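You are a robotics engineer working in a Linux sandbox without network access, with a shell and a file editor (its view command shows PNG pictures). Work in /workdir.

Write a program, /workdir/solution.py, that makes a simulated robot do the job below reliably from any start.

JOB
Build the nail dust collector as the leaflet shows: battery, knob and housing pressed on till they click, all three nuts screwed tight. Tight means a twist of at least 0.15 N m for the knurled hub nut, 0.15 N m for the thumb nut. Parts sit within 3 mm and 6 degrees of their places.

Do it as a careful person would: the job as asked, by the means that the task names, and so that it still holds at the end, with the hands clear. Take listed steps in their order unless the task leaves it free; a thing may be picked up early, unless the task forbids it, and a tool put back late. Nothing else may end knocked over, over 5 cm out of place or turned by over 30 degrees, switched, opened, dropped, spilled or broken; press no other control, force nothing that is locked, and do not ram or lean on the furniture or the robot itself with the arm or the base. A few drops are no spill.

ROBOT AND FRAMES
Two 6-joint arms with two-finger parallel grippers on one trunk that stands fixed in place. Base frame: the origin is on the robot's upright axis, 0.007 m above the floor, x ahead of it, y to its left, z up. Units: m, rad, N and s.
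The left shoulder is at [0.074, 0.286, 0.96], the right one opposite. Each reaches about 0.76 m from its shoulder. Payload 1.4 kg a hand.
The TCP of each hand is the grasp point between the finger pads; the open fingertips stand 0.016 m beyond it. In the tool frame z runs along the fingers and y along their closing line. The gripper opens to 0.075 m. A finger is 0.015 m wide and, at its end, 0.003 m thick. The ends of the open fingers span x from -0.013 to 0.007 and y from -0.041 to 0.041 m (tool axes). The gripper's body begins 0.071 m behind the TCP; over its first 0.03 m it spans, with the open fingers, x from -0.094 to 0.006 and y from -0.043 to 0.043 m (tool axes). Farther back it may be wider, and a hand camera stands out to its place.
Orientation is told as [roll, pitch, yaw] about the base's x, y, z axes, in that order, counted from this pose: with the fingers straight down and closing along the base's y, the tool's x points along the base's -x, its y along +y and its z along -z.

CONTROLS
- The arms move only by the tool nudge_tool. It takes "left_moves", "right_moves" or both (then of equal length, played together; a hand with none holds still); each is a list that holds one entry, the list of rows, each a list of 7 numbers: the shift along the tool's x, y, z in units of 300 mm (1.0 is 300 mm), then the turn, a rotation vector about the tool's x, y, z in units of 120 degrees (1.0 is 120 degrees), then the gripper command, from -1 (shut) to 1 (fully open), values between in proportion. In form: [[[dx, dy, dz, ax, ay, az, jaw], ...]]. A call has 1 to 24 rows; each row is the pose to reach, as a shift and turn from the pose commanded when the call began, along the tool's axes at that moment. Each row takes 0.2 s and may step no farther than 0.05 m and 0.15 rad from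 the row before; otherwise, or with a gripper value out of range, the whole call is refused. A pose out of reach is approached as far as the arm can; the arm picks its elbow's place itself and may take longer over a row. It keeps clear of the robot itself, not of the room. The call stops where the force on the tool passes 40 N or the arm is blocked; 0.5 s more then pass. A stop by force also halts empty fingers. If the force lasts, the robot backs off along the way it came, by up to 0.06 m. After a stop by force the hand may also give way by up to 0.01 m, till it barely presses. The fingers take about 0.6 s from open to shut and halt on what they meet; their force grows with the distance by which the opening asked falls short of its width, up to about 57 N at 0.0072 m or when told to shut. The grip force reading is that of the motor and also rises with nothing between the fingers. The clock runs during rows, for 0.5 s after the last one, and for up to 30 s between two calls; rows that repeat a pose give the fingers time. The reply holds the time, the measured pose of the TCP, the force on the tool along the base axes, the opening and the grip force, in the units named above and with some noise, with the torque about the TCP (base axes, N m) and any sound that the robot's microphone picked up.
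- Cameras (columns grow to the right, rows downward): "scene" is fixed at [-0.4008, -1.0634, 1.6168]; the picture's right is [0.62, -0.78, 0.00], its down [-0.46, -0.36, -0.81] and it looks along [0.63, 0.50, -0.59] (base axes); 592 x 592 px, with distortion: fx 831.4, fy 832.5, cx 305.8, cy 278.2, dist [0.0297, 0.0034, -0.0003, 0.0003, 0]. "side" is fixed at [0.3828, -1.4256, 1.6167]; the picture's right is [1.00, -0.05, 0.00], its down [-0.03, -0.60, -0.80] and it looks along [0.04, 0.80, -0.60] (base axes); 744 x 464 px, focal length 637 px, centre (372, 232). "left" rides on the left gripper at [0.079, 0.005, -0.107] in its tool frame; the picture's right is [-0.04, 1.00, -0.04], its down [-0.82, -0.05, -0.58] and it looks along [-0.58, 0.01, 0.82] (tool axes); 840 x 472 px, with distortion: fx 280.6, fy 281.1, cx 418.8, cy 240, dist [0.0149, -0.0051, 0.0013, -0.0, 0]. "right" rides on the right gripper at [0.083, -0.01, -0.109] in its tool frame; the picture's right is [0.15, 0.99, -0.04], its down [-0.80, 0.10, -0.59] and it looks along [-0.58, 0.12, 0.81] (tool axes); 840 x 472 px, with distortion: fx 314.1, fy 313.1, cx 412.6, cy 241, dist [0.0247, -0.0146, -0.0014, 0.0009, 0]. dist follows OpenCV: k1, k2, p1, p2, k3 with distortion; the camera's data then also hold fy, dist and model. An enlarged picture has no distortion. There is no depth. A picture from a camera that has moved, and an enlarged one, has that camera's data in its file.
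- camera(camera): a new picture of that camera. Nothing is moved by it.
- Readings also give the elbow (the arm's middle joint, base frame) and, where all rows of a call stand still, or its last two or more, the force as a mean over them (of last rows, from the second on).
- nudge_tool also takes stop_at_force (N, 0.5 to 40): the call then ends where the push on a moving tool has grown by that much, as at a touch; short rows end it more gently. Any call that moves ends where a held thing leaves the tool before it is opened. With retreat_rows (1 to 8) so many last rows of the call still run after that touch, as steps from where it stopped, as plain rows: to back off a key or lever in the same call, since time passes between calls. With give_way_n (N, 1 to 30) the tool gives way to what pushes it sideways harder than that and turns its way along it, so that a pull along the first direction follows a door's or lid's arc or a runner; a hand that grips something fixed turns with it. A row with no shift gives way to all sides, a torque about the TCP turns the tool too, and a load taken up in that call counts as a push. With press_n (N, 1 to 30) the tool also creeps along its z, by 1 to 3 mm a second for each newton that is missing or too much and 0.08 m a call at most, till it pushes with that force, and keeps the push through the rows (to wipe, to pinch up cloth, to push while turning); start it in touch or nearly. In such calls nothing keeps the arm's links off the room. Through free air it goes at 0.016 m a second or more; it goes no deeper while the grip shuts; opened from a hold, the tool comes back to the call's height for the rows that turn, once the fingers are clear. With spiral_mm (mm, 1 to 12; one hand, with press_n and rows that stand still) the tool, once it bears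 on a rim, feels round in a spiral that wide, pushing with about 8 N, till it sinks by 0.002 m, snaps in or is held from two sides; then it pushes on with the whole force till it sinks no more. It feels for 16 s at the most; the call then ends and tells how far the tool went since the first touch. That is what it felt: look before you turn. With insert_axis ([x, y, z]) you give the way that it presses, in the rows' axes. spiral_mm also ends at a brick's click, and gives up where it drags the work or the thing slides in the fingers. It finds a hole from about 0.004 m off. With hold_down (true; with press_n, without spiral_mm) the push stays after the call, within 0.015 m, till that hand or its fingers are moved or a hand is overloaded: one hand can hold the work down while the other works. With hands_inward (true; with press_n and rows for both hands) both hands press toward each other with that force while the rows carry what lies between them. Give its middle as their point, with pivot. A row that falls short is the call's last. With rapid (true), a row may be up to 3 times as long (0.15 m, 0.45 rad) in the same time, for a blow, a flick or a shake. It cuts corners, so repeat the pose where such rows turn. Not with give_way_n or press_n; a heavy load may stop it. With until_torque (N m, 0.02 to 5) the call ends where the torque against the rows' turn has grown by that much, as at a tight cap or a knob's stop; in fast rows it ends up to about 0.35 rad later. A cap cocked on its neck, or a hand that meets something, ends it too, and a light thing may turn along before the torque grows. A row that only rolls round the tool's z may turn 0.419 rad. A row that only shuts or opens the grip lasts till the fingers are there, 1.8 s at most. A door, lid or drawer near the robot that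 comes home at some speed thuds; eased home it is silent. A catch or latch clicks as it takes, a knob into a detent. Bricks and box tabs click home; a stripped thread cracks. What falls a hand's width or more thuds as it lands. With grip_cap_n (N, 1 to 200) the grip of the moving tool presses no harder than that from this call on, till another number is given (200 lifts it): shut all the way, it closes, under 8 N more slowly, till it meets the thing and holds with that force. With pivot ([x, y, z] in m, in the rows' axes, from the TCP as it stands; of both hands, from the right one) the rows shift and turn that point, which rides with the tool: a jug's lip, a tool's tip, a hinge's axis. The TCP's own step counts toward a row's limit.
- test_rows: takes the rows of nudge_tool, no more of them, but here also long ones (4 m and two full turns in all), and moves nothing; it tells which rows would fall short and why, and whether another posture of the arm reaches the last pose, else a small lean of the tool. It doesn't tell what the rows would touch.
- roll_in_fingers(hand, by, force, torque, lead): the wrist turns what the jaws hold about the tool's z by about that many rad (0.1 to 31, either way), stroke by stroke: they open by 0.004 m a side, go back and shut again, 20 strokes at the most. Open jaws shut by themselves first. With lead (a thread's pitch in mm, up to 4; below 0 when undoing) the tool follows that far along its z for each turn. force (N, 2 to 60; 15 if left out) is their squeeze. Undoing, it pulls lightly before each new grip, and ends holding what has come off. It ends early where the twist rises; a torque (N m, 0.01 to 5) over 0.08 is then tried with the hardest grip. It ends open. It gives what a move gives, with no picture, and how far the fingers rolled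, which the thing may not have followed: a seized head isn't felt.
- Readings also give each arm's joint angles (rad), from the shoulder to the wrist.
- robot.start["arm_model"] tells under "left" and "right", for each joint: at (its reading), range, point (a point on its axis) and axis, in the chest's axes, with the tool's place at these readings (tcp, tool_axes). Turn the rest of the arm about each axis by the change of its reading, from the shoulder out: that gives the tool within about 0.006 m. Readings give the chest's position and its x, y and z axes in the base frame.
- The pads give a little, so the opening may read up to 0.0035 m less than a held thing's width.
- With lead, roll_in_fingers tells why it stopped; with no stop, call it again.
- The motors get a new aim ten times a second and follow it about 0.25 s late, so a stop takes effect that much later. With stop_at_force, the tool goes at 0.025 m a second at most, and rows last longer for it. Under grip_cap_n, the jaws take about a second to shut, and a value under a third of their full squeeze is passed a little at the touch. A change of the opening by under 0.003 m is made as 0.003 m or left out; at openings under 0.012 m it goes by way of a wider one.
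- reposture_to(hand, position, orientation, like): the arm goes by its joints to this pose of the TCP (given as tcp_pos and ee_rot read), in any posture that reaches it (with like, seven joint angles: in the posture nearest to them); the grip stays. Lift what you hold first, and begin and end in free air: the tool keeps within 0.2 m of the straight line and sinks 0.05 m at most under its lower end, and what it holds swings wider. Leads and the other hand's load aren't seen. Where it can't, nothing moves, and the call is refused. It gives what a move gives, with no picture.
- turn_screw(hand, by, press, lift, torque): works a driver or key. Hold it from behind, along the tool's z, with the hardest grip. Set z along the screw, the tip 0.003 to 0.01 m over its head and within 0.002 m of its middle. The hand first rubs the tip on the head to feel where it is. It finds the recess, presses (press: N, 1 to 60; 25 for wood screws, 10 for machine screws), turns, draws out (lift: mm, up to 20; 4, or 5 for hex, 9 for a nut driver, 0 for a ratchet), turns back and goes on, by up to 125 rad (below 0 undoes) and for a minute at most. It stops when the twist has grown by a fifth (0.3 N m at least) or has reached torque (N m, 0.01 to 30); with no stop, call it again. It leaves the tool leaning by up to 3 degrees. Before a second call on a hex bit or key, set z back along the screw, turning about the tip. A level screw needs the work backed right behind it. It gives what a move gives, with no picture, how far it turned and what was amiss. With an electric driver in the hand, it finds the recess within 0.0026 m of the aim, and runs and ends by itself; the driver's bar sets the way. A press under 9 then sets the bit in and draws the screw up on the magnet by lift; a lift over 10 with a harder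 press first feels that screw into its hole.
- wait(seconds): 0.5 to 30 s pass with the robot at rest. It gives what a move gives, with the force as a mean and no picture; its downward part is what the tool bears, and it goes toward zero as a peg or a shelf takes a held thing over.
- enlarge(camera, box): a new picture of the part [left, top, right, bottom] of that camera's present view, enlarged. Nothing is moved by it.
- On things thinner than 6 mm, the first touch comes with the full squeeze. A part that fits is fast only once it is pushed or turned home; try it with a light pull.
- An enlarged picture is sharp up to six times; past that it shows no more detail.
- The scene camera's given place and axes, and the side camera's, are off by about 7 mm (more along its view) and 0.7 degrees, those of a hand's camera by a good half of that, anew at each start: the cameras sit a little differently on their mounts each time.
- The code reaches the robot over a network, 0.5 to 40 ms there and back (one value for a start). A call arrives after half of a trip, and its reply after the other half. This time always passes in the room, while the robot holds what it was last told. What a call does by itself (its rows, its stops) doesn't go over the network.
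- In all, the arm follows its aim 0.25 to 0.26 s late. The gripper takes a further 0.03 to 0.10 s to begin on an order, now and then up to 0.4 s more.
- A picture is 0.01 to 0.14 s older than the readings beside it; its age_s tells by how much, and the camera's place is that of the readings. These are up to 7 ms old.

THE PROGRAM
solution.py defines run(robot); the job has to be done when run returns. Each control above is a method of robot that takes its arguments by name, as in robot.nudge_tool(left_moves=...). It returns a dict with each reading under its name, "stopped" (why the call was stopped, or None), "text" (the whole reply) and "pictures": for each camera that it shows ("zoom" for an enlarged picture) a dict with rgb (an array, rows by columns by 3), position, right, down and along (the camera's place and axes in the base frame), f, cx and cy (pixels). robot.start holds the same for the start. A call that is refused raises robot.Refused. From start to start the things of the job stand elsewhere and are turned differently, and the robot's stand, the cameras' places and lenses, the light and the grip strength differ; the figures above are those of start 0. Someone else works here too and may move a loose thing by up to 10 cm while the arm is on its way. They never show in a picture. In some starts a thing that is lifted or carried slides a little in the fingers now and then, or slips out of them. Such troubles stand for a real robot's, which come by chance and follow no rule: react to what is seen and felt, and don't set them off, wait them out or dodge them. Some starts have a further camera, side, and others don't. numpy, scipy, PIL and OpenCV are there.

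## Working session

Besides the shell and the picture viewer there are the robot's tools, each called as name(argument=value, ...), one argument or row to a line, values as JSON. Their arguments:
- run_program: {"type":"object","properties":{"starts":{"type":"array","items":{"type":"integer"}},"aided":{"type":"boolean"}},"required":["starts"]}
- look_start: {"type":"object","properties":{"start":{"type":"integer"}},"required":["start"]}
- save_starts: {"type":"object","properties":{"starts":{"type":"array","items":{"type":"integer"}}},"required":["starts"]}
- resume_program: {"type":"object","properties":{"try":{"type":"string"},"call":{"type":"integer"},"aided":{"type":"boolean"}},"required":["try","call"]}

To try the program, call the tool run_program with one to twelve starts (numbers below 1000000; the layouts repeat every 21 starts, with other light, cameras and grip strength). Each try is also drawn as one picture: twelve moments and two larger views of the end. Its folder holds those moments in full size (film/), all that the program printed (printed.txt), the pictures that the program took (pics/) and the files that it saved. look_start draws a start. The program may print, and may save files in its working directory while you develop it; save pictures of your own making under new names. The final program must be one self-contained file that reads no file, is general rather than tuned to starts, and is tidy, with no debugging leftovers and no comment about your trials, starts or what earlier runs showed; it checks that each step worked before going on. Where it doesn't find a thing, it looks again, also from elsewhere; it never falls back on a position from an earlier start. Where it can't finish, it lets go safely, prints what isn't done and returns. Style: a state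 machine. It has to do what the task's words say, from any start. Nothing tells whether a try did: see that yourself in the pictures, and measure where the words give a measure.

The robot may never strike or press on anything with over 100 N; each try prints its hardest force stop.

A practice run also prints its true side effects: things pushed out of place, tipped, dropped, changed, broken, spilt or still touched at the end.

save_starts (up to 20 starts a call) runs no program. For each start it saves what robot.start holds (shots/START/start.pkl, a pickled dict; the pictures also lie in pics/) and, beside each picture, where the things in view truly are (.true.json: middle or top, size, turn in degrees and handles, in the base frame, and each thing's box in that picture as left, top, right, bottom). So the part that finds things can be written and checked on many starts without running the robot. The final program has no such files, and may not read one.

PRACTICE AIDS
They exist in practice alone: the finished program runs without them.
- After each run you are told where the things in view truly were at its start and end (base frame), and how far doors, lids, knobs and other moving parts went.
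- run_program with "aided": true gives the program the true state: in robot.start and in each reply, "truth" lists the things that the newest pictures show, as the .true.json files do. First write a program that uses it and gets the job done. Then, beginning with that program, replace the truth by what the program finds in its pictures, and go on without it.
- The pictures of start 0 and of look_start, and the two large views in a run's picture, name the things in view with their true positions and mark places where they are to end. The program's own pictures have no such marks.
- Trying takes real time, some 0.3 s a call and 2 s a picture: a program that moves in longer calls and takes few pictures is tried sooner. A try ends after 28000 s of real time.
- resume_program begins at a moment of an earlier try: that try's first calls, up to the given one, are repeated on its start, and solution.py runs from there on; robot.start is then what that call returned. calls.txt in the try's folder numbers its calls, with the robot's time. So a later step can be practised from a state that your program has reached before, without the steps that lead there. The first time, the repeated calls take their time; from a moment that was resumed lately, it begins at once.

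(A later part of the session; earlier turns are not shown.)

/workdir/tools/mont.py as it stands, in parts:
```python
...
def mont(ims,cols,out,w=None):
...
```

run_program(
  starts=[13,4,3],
  aided=true,
)

```text
start 13: the program ran to its end; ended at 180 s after 228 calls; force stops 0; side effects: none; picture: runs/007_start13/film.png
truly, at the start (base frame, m): collector chassis middle [0.508, -0.253, 0.755], turned -107.0 degrees; fan damper middle [0.368, 0.06, 0.738], turned 116.0 degrees; fan damper middle [0.342, -0.009, 0.738], turned -50.0 degrees; fan damper middle [0.35, -0.184, 0.738], turned 46.0 degrees; fan damper middle [0.35, -0.224, 0.738], turned 171.0 degrees; fan motor middle [0.491, -0.029, 0.765], turned -114.0 degrees; impeller middle [0.605, -0.054, 0.75], turned 140.0 degrees; pleated filter middle [0.465, -0.452, 0.754], turned 92.0 degrees; top grille middle [0.517, -0.614, 0.75], turned 58.0 degrees; battery pack middle [0.37, -0.449, 0.758], turned -41.0 degrees; speed knob middle [0.293, -0.494, 0.749], turned -56.0 degrees; knurled hub nut middle [0.259, -0.508, 0.739], turned -141.0 degrees; fan housing middle [0.6, 0.081, 0.787], turned 77.0 degrees; thumb nut middle [0.381, -0.251, 0.739], turned 160.0 degrees; thumb nut middle [0.313, -0.578, 0.748], turned 22.0 degrees; filter board middle [0.425, -0.535, 0.737], turned -89.0 degrees
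truly, at the end (base frame, m): collector chassis middle [0.508, -0.253, 0.755], turned -107.0 degrees; fan damper middle [0.368, 0.06, 0.738], turned 116.0 degrees; fan damper middle [0.342, -0.009, 0.738], turned -50.0 degrees; fan damper middle [0.35, -0.184, 0.738], turned 46.0 degrees; fan damper middle [0.35, -0.224, 0.738], turned 171.0 degrees; fan motor middle [0.491, -0.029, 0.765], turned -114.0 degrees; impeller middle [0.605, -0.054, 0.75], turned 140.0 degrees; pleated filter middle [0.465, -0.452, 0.754], turned 92.0 degrees; top grille middle [0.517, -0.614, 0.75], turned 58.0 degrees; battery pack middle [0.37, -0.449, 0.758], turned -41.0 degrees; speed knob middle [0.293, -0.494, 0.749], turned -56.0 degrees; knurled hub nut middle [0.259, -0.508, 0.739], turned -141.0 degrees; fan housing middle [0.6, 0.081, 0.787], turned 77.0 degrees; thumb nut middle [0.381, -0.251, 0.739], turned 160.0 degrees; thumb nut middle [0.313, -0.578, 0.748], turned 22.0 degrees; filter board middle [0.425, -0.535, 0.737], turned -89.0 degrees
]
109 fan motor [-0.4  0.4  0.   0.3 -2.5  6.9]
111 fan motor [0.2 1.9 0.  0.1 2.7 0.9]
113 fan motor [-0.1  0.3 -0.3 -4.7 -0.   3.2]
115 impeller [-1.7 -0.5 -1.8 -1.6  5.4 -1. ]
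117 impeller [ 0.1 -0.  -0.3  7.1 -1.2  2.6]
119 impeller [ 1.1 -0.  -0.4 -5.3  3.4  3.1]
121 impeller [-1.2 -2.   0.1  3.6  5.5  7.1]
123 impeller [0.2 0.3 0.6 6.2 2.8 5.4]
125 impeller [ 0.3  0.5 -2.3 -0.2  5.   2. ]
127 pleated filter [ 0.9 -0.1  0.3 -3.2  1.  -0.7]
129 pleated filter [-0.8 -0.9 -1.   4.7  1.2  3.2]
131 pleated filter [ 0.9 -1.9 -1.4  4.1  1.   1.6]
133 pleated filter [ 1.2 -2.2 -0.6 -3.8 -1.8  7.1]
135 pleated filter [ 1.6 -1.5 -1.2 -1.6  2.6  1.6]
137 pleated filter [ 0.4  0.7  1.   0.3 -7.6  2.8]
139 top grille [-0.2  0.2  0.2  1.8  2.   1.4]
141 top grille [ 0.5  0.5 -0.6  5.5  4.1  1.8]
143 top grille [ 0.6  1.4 -1.1  3.9  7.3  5.6]
145 top grille [ 1.2  0.9 -1.5  2.2  2.2  7.8]
147 top grille [-0.1  0.2 -0.7  4.2  1.5  4.6]
149 top grille [ 0.   1.4 -1.1  1.8 -2.7  8.7]
151 battery pack [-0.6 -1.8 -2.3 -2.9  4.9 -5.2]
153 battery pack [-0.  -0.2 -2.2 -1.8  4.   7.8]
155 battery pack [ 1.1 -0.  -0.2  6.5 -4.2  1.2]
157 battery pack [-0.7 -1.6 -0.2 -3.6 -5.5  5.8]
159 battery pack [ 0.8 -0.6 -1.   7.8  0.9  2.2]
161 battery pack [-0.2  0.2 -0.7  3.3 -5.5  3.7]
163 speed knob [-0.6  0.8 -0.7 -0.5  2.9 -0.5]
165 speed knob [-0.   1.  -0.2  3.7  2.5  4.8]
167 speed knob [ 0.9  0.6 -0.8  5.2 -1.9  2.5]
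169 knurled hub nut [-0.9 -0.2 -0.2 -4.5  4.  -1.6]
171 knurled hub nut [-0.7  0.4 -0.2  5.1  0.6  0.9]
173 knurled hub nut [ 0.1  0.9  0.8 -2.1 -0.3  5.3]
176 fan housing [-1.  -1.6 -1.5 -0.8  0.2 -1. ]
178 fan housing [ 0.7 -0.  -4.1 -5.9  0.5  2.1]
180 fan housing [-0.5  0.8 -0.9 -0.8 -6.   3.3]
182 fan housing [ 0.2  0.9 -3.   1.7  4.9  3.8]
184 fan housing [-0.8  0.4 -0.4  1.6  1.5  3.5]
186 fan housing [-1.9  1.4 -0.4  1.3  2.5  2.8]
188 thumb nut [-1.6  0.4  1.7  3.4  2.9 -1.4]
190 thumb nut [-1.2 -0.7 -0.2 -0.6 -0.3  5.4]
192 thumb nut [-0.9 -0.3  0.9 -1.9  8.3  4.2]
194 thumb nut [-0.5 -0.8 -0.  -1.   3.5 -4.8]
196 thumb nut [ 0.8 -0.  -0.2 -2.  -0.8  0.3]
198 thumb nut [ 1.  -0.3  0.   0.2 -5.9  8.2]
200 scene -1.57 1
201 side -1.57 1
203 scene -1.57 -1
204 side -1.57 -1
206 scene -0.78 1
207 side -0.78 1
209 scene -0.78 -1
210 side -0.78 -1
212 scene 0 1
213 side 0 1
215 scene 0 -1
216 side 0 -1
218 scene 0.78 1
219 side 0.78 1
221 scene 0.78 -1
222 side 0.78 -1
224 scene 1.57 1
225 side 1.57 1
227 scene 1.57 -1
228 side 1.57 -1
real 205.7768955230713

start 4: the program ran to its end; ended at 204 s after 232 calls; force stops 0; side effects: none; picture: runs/007_start4/film.png
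truly, at the start (base frame, m): collector chassis middle [0.467, -0.175, 0.754], turned -81.0 degrees; fan damper middle [0.348, -0.048, 0.748], turned -39.0 degrees; fan damper middle [0.272, 0.083, 0.748], turned -9.0 degrees; fan damper middle [0.321, 0.248, 0.739], turned 123.0 degrees; fan damper middle [0.28, -0.001, 0.748], turned 99.0 degrees; fan motor middle [0.305, -0.166, 0.756], turned -120.0 degrees; impeller middle [0.502, 0.01, 0.751], turned 10.0 degrees; pleated filter middle [0.524, -0.373, 0.754], turned 6.0 degrees; top grille middle [0.567, -0.52, 0.751], turned -70.0 degrees; battery pack middle [0.439, -0.394, 0.758], turned -72.0 degrees; speed knob middle [0.295, -0.464, 0.741], turned -3.0 degrees; knurled hub nut middle [0.363, -0.294, 0.74], turned 122.0 degrees; fan housing middle [0.508, 0.148, 0.784], turned 25.0 degrees; thumb nut middle [0.397, -0.666, 0.74], turned 132.0 degrees; thumb nut middle [0.528, -0.652, 0.74], turned 153.0 degrees; fan board middle [0.408, 0.078, 0.738], turned -82.0 degrees
truly, at the end (base frame, m): collector chassis middle [0.467, -0.175, 0.754], turned -81.0 degrees; fan damper middle [0.348, -0.048, 0.748], turned -39.0 degrees; fan damper middle [0.272, 0.083, 0.748], turned -9.0 degrees; fan damper middle [0.321, 0.248, 0.739], turned 123.0 degrees; fan damper middle [0.28, -0.001, 0.748], turned 99.0 degrees; fan motor middle [0.305, -0.166, 0.756], turned -120.0 degrees; impeller middle [0.502, 0.01, 0.751], turned 10.0 degrees; pleated filter middle [0.524, -0.373, 0.754], turned 6.0 degrees; top grille middle [0.567, -0.52, 0.751], turned -70.0 degrees; battery pack middle [0.439, -0.394, 0.758], turned -72.0 degrees; speed knob middle [0.295, -0.464, 0.741], turned -3.0 degrees; knurled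 hub nut middle [0.363, -0.294, 0.74], turned 122.0 degrees; fan housing middle [0.508, 0.148, 0.784], turned 25.0 degrees; thumb nut middle [0.397, -0.666, 0.74], turned 132.0 degrees; thumb nut middle [0.528, -0.652, 0.74], turned 153.0 degrees; filter board middle [0.481, -0.458, 0.738], turned -76.0 degrees
3  1.8 -6.2]
110 fan motor [1.2 1.2 1.3 5.2 1.8 4.5]
112 fan motor [-1.   0.   0.3 -0.8 -2.4  4.2]
114 fan motor [ 0.8  1.9  1.9  9.6 -3.1  1.3]
117 impeller [ 0.1  1.2  1.9 -1.  -1.5 -0.5]
119 impeller [-0.3  1.2  2.1  3.3  3.3  4.2]
121 impeller [-0.1  0.2 -0.6 -3.1  0.6  2.2]
123 impeller [-0.9 -1.5  0.6 -0.  -3.9  2. ]
125 impeller [-0.   1.4  1.2 -1.3  2.6  2.7]
127 impeller [ 0.2  1.2 -1.3  3.8  3.   5.1]
129 pleated filter [ 1.9 -1.2  0.2 -2.4 -2.7 -5.1]
131 pleated filter [ 1.9 -0.5 -0.6  0.9 -2.5 -0.2]
133 pleated filter [0.1 0.5 0.3 0.  5.  2.3]
135 pleated filter [-0.8  1.1  1.1  0.5  0.2  4.5]
137 pleated filter [-1.3 -0.   1.   0.2  0.7  0.5]
139 pleated filter [-0.6  1.4  0.7 -4.  -2.4  0.8]
141 top grille [-0.7  0.5  2.  -0.5  7.1 -5.3]
143 top grille [-0.3 -0.8  2.4  0.5  1.7  3.2]
145 top grille [-0.5  1.3 -1.5  1.1  4.1  0.2]
147 top grille [-1.1  2.3  3.4  4.7  2.9  2. ]
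149 top grille [-0.8 -1.7  2.  -4.  -0.4  0.2]
151 top grille [-2.  -1.2  2.1  3.8  7.2  2.7]
153 battery pack [ 0.2 -0.5  1.9 -2.1  1.3 -7.3]
155 battery pack [-1.2  0.   0.6  3.9 -7.9  4.4]
157 battery pack [ 0.3 -0.2  1.4 -2.3  3.7  3.5]
159 battery pack [-0.1  0.   0.5 -0.7 -0.1  6.5]
161 battery pack [-0.2  0.  -0.3 -0.4  1.7  3.5]
163 battery pack [ 0.2 -1.3  0.2 -3.2 -1.9  4.7]
166 speed knob [-0.7  1.1  0.7 -1.2  5.8 -2.9]
168 speed knob [-0.   0.6  0.9  2.  -0.4  2.3]
170 speed knob [ 0.1  0.5  1.1 -4.3  2.2  4.6]
173 knurled hub nut [ 1.1 -0.2  0.6  1.4 -0.5 -0.6]
175 knurled hub nut [ 1.1  1.8 -0.  -5.1 -0.6  4.3]
177 knurled hub nut [-1.4  1.7  2.2 -2.4 -0.7  2.4]
179 fan housing [ 0.8 -0.1 -0.2 -4.  -4.8  3.7]
181 fan housing [1.1 0.3 2.2 3.1 0.9 5.5]
183 fan housing [ 2.6  0.4  1.5  5.2 -2.5  7.7]
185 fan housing [ 0.6  0.6 -0.2  1.5  3.6  9.8]
187 fan housing [ 2.3  0.1  2.9 -3.8 -2.6 -2.5]
189 fan housing [ 2.5 -0.2  3.8 -4.4 -1.8  3.1]
192 thumb nut [ 1.   0.1  0.6  3.1  4.6 -1.2]
194 thumb nut [ 1.1  0.3  3.2 -6.1 -4.9  1.7]
196 thumb nut [1.1 0.9 0.9 1.2 1.1 5.6]
198 thumb nut [ 0.   0.5  0.1  1.5 -1.7 -3.7]
200 thumb nut [ 0.4  1.   1.1 -2.8 -0.2  4.9]
202 thumb nut [-0.7  0.9  0.4  2.4 -2.1  5.7]
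204 scene -1.57 1
205 side -1.57 1
207 scene -1.57 -1
208 side -1.57 -1
210 scene -0.78 1
211 side -0.78 1
213 scene -0.78 -1
214 side -0.78 -1
216 scene 0 1
217 side 0 1
219 scene 0 -1
220 side 0 -1
222 scene 0.78 1
223 side 0.78 1
225 scene 0.78 -1
226 side 0.78 -1
228 scene 1.57 1
229 side 1.57 1
231 scene 1.57 -1
232 side 1.57 -1
real 247.47651600837708

start 3: the program ran to its end; ended at 164 s after 200 calls; force stops 0; side effects: none; picture: runs/007_start3/film.png
truly, at the start (base frame, m): collector chassis middle [0.487, -0.101, 0.761], turned -106.0 degrees; fan damper middle [0.406, 0.32, 0.754], turned 113.0 degrees; fan damper middle [0.646, 0.112, 0.746], turned 78.0 degrees; fan damper middle [0.426, 0.407, 0.745], turned -28.0 degrees; fan damper middle [0.365, 0.334, 0.754], turned -177.0 degrees; fan motor middle [0.379, 0.145, 0.771], turned 79.0 degrees; impeller middle [0.502, 0.082, 0.757], turned -161.0 degrees; pleated filter middle [0.326, -0.073, 0.752], turned -102.0 degrees; top grille middle [0.461, -0.5, 0.757], turned -65.0 degrees; battery pack middle [0.214, -0.383, 0.763], turned 168.0 degrees; speed knob middle [0.338, -0.35, 0.756], turned 81.0 degrees; knurled hub nut middle [0.387, -0.29, 0.754], turned -177.0 degrees; fan housing middle [0.579, 0.219, 0.791], turned 32.0 degrees; thumb nut middle [0.281, -0.55, 0.746], turned -38.0 degrees; thumb nut middle [0.373, -0.238, 0.755], turned -83.0 degrees; fan board middle [0.491, 0.177, 0.744], turned -100.0 degrees
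truly, at the end (base frame, m): collector chassis middle [0.487, -0.101, 0.761], turned -106.0 degrees; fan damper middle [0.406, 0.32, 0.754], turned 113.0 degrees; fan damper middle [0.646, 0.112, 0.746], turned 78.0 degrees; fan damper middle [0.426, 0.407, 0.745], turned -28.0 degrees; fan damper middle [0.365, 0.334, 0.754], turned -177.0 degrees; fan motor middle [0.379, 0.145, 0.771], turned 79.0 degrees; impeller middle [0.502, 0.082, 0.757], turned -161.0 degrees; pleated filter middle [0.326, -0.073, 0.752], turned -102.0 degrees; top grille middle [0.461, -0.5, 0.757], turned -65.0 degrees; battery pack middle [0.214, -0.383, 0.763], turned 168.0 degrees; speed knob middle [0.338, -0.35, 0.756], turned 81.0 degrees; knurled hub nut middle [0.387, -0.29, 0.754], turned -177.0 degrees; fan housing middle [0.579, 0.219, 0.791], turned 32.0 degrees; thumb nut middle [0.281, -0.55, 0.746], turned -38.0 degrees; thumb nut middle [0.373, -0.238, 0.755], turned -83.0 degrees; filter board middle [0.384, -0.36, 0.744], turned -102.0 degrees
lector chassis [-0.8  2.4 -2.1  6.3 -2.1  5.1]
81 collector chassis [ 1.7  0.3 -1.8 -0.8 -2.5  5.6]
84 fan motor [ 1.6 -2.   1.3  0.8  2.1 -0.9]
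86 fan motor [ 0.4 -0.4 -0.5 -3.3 -3.6  5. ]
88 fan motor [ 0.5 -1.9 -0.7 -5.2  3.3  2.7]
90 fan motor [-0.5 -2.7  1.4  0.6 -0.4  3. ]
92 fan motor [-1.2 -1.1  0.8  1.1 -4.   1.7]
94 fan motor [-0.7 -1.  -0.8  3.5 -0.1  3.8]
96 impeller [ 1.1 -1.  -1.9 -2.5 -0.4 -2. ]
98 impeller [-0.6  1.7  1.5  2.8 -3.8  7.3]
100 impeller [-1.5  0.2 -1.9 -3.6  4.   5.3]
102 impeller [-1.7 -1.3 -0.3  6.   2.9  4.2]
104 impeller [ 0.3  0.6 -2.  -1.6 -2.5  2.4]
106 impeller [-0.2  1.2 -0.4 -0.5 -0.2 -0.2]
108 pleated filter [ 0.2  0.4 -1.1 -3.7  1.3 -6.5]
110 pleated filter [-0.   0.4 -1.1 -0.1  4.2  7.5]
112 pleated filter [ 0.4  0.5 -1.2  0.2 -1.6 -0.2]
114 pleated filter [-1.1  1.  -0.3  3.1  2.  -2.4]
116 pleated filter [ 0.4 -2.5 -0.5 -4.7 -4.2  2.3]
118 pleated filter [ 1.5  0.1 -0.3 -6.3  1.3  5.7]
120 top grille [-2.4  2.6 -2.6  1.2  0.2 -3. ]
122 top grille [ 1.4  1.2 -0.9  2.4 -4.2  4. ]
124 top grille [-0.9  1.4 -2.9  2.3  3.4 -0.1]
126 top grille [-1.3  3.6  0.  -0.8  2.1  0.5]
128 top grille [ 0.9 -0.5  0.2  0.6 -3.   5.5]
130 top grille [ 1.7  0.1  0.1  2.3 -6.6  1.5]
133 battery pack [-0.5  0.  -1.1 -1.   6.5 -3.5]
135 battery pack [ 0.9  0.6 -1.   5.8 -2.7  1.5]
137 battery pack [-1.   0.3 -1.1 -3.7  1.5  5.3]
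139 battery pack [-0.9  0.7 -1.4  3.1  3.5  2.1]
141 battery pack [-1.2 -0.6 -2.2 -2.2 -1.2  5.2]
143 battery pack [ 0.2  0.9 -0.4  7.  -2.1  2.4]
145 speed knob [-0.7 -1.2 -0.  -0.2  6.3 -2.8]
147 speed knob [-1.3 -0.3 -3.1  0.7 -2.6  5.9]
149 speed knob [-1.   2.4 -1.   5.6  4.6  2.1]
151 knurled hub nut [-0.5 -0.7  0.3  3.4  3.7 -3.1]
153 knurled hub nut [ 0.7 -2.8  1.4 -0.4 -6.8  1.6]
155 knurled hub nut [-2.2 -1.3 -3.7  0.7  2.8  3.8]
157 fan housing [-3.1 -2.5 -2.6 -0.3  1.  -2.7]
160 thumb nut [-0.8 -1.6 -1.4 -1.1  0.4 -1.4]
162 thumb nut [ 0.5 -0.8  0.5  0.4 -0.2  3.2]
164 thumb nut [ 0.8 -0.3 -0.7  4.2  3.1  5.6]
166 thumb nut [-1.5  1.5 -0.6  2.7 -3.5 -6.9]
168 thumb nut [-2.4 -1.2 -0.9  2.5  6.7  7.2]
170 thumb nut [-1.5 -0.6 -2.   3.5  1.9  1.2]
172 scene -1.57 1
173 side -1.57 1
175 scene -1.57 -1
176 side -1.57 -1
178 scene -0.78 1
179 side -0.78 1
181 scene -0.78 -1
182 side -0.78 -1
184 scene 0 1
185 side 0 1
187 scene 0 -1
188 side 0 -1
190 scene 0.78 1
191 side 0.78 1
193 scene 0.78 -1
194 side 0.78 -1
196 scene 1.57 1
197 side 1.57 1
199 scene 1.57 -1
200 side 1.57 -1
real 191.8149871826172
```

```bash
cd /workdir; ls runs; tail -qn1 runs/*/printed.txt | cut -c1-100
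```

```text
003_start0
004_start0
006_start0
007_start13
007_start3
007_start4
KeyError: 'time'
['Refused', '__class__', '__copy__', '__deepcopy__', '__delattr__', '__dict__', '__dir__', '__doc__'
{'stopped': None, 'text': "right hand would fall short: row 1 (row 1: the arm can't take that pose f
real 205.7768955230713
real 191.8149871826172
real 247.47651600837708
```

```bash
cd /workdir; cat > tools/rlog.py <<'E'
import pickle,glob,cv2,numpy as np,os
def load(d):
    """list of (name,kw,reply); picture dicts get 'file' and the last readings as 'read'."""
    if not os.path.isdir(d): d='/workdir/runs/'+d
    L=[];f=open(d+'/log.pkl','rb')
    while 1:
        try:L.append(pickle.load(f))
        except Exception:break
    files=[x for x in sorted(glob.glob(d+'/pics/*.png'),key=lambda x:int(os.path.basename(x).split('_')[0]))]
    first=[x for x in files if os.path.basename(x).startswith('000_')]; files=[x for x in files if x not in first]
    n=sum(len(r['pictures']) for _,_,r in L[1:])
    files=files[max(0,len(files)-n):]
    k=0;last=L[0][2]
    for i,(n,kw,r) in enumerate(L):
        if 'time' in r: last=r
        for c,p in r['pictures'].items():
            if i==0: p['file']=d+f'/pics/000_{c}.png'; p['cam']=c
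            else: p['file']=files[k] if k<len(files) else None;k+=1; p['cam']=kw.get('camera',c)
            p['read']=last; p['i']=i
    return L
def pic(L,i): return list(L[i][2]['pictures'].values())[0]
def byname(d):
    D={}
    for l in open('/workdir/runs/'+d+'/printed.txt'):
        w=l.split('[')[0].split()
        if w and w[0].isdigit(): D.setdefault(' '.join(w[1:]) if '[' in l else w[1],[]).append(int(w[0]))
    return D
E
python3 - <<'E'
import sys; sys.path.insert(0,'tools')
from rlog import *; from mont import mont
L=load('007_start3'); D=byname('007_start3')
mont([pic(L,i)['file'] for i in D['side']][:10],4,'pics/a.png')
ims=[cv2.imread(pic(L,i)['file'])[:,130:-130] for i in D['side']]
mont(ims[0::2]+ims[1::2],5,'pics/a.png',380)
E
```

```text
(no output)
```

View /workdir/pics/a.png

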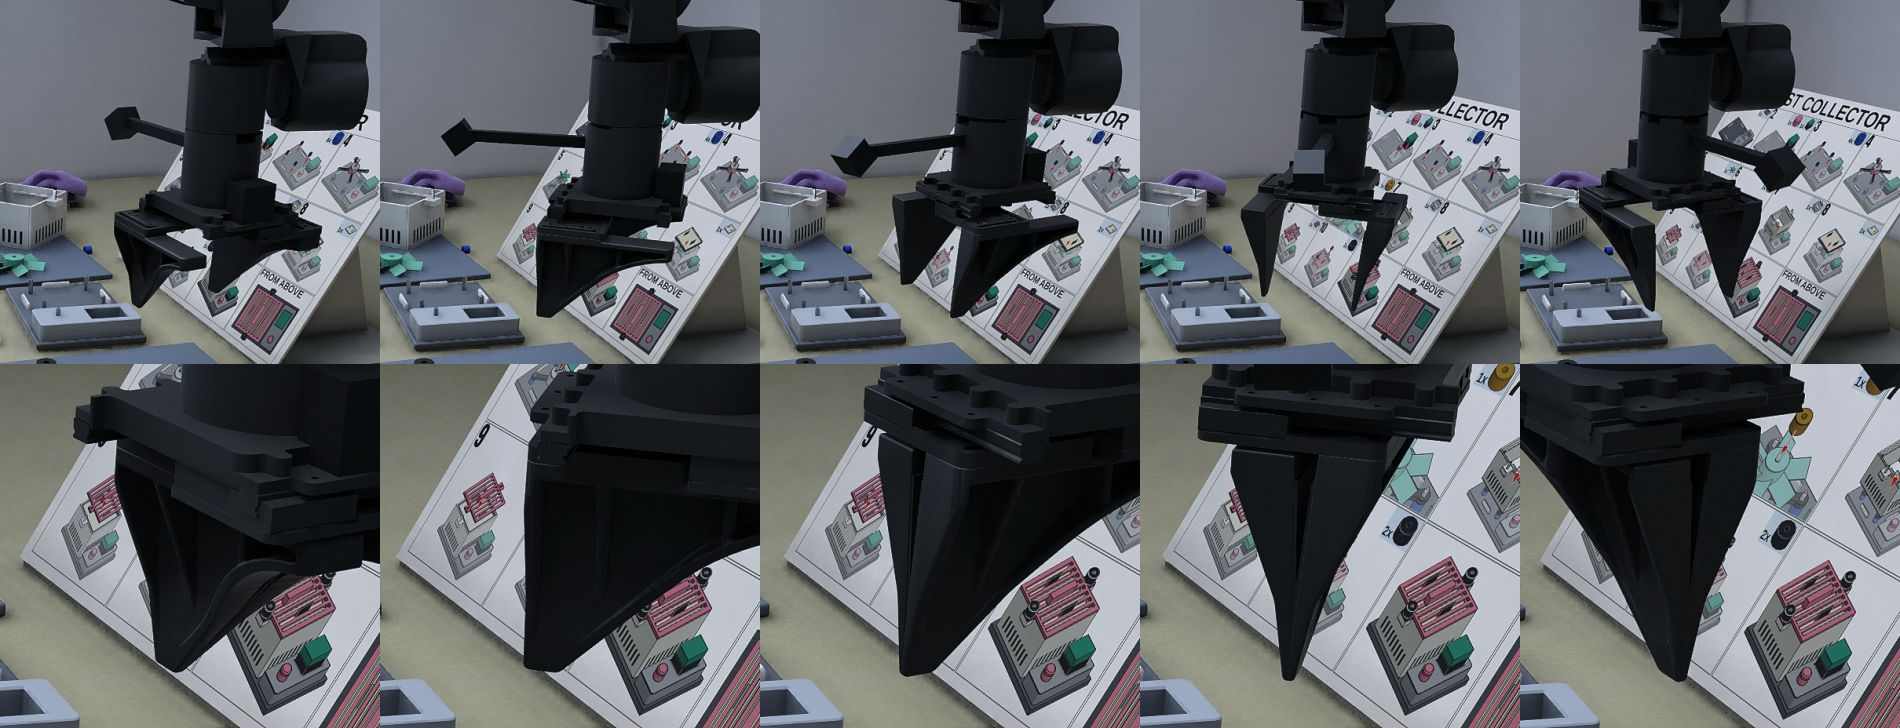

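```bash
cd /workdir; python3 - <<'E'
import sys; sys.path.insert(0,'tools')
from rlog import *; from mont import mont
L=load('007_start13'); D=byname('007_start13')
g=lambda n,k:cv2.imread(pic(L,D[n][k])['file'])[:,150:-150]
mont([g('collector chassis',k) for k in(0,12,25,39)]+[g('battery pack',k) for k in (0,2,5)]+[g('speed knob',0),g('fan motor',0),g('fan motor',5),g('impeller',0),g('impeller',5)],4,'pics/a.png',470)
mont([g('pleated filter',k) for k in(0,3,5)]+[g('top grille',k) for k in (0,2,5)]+[g('fan housing',0),g('fan housing',5),g('knurled hub nut',0),g('thumb nut',0),g('fan damper',0),g('fan damper',5)],4,'pics/b.png',470)
E
```

```text
(no output)
```

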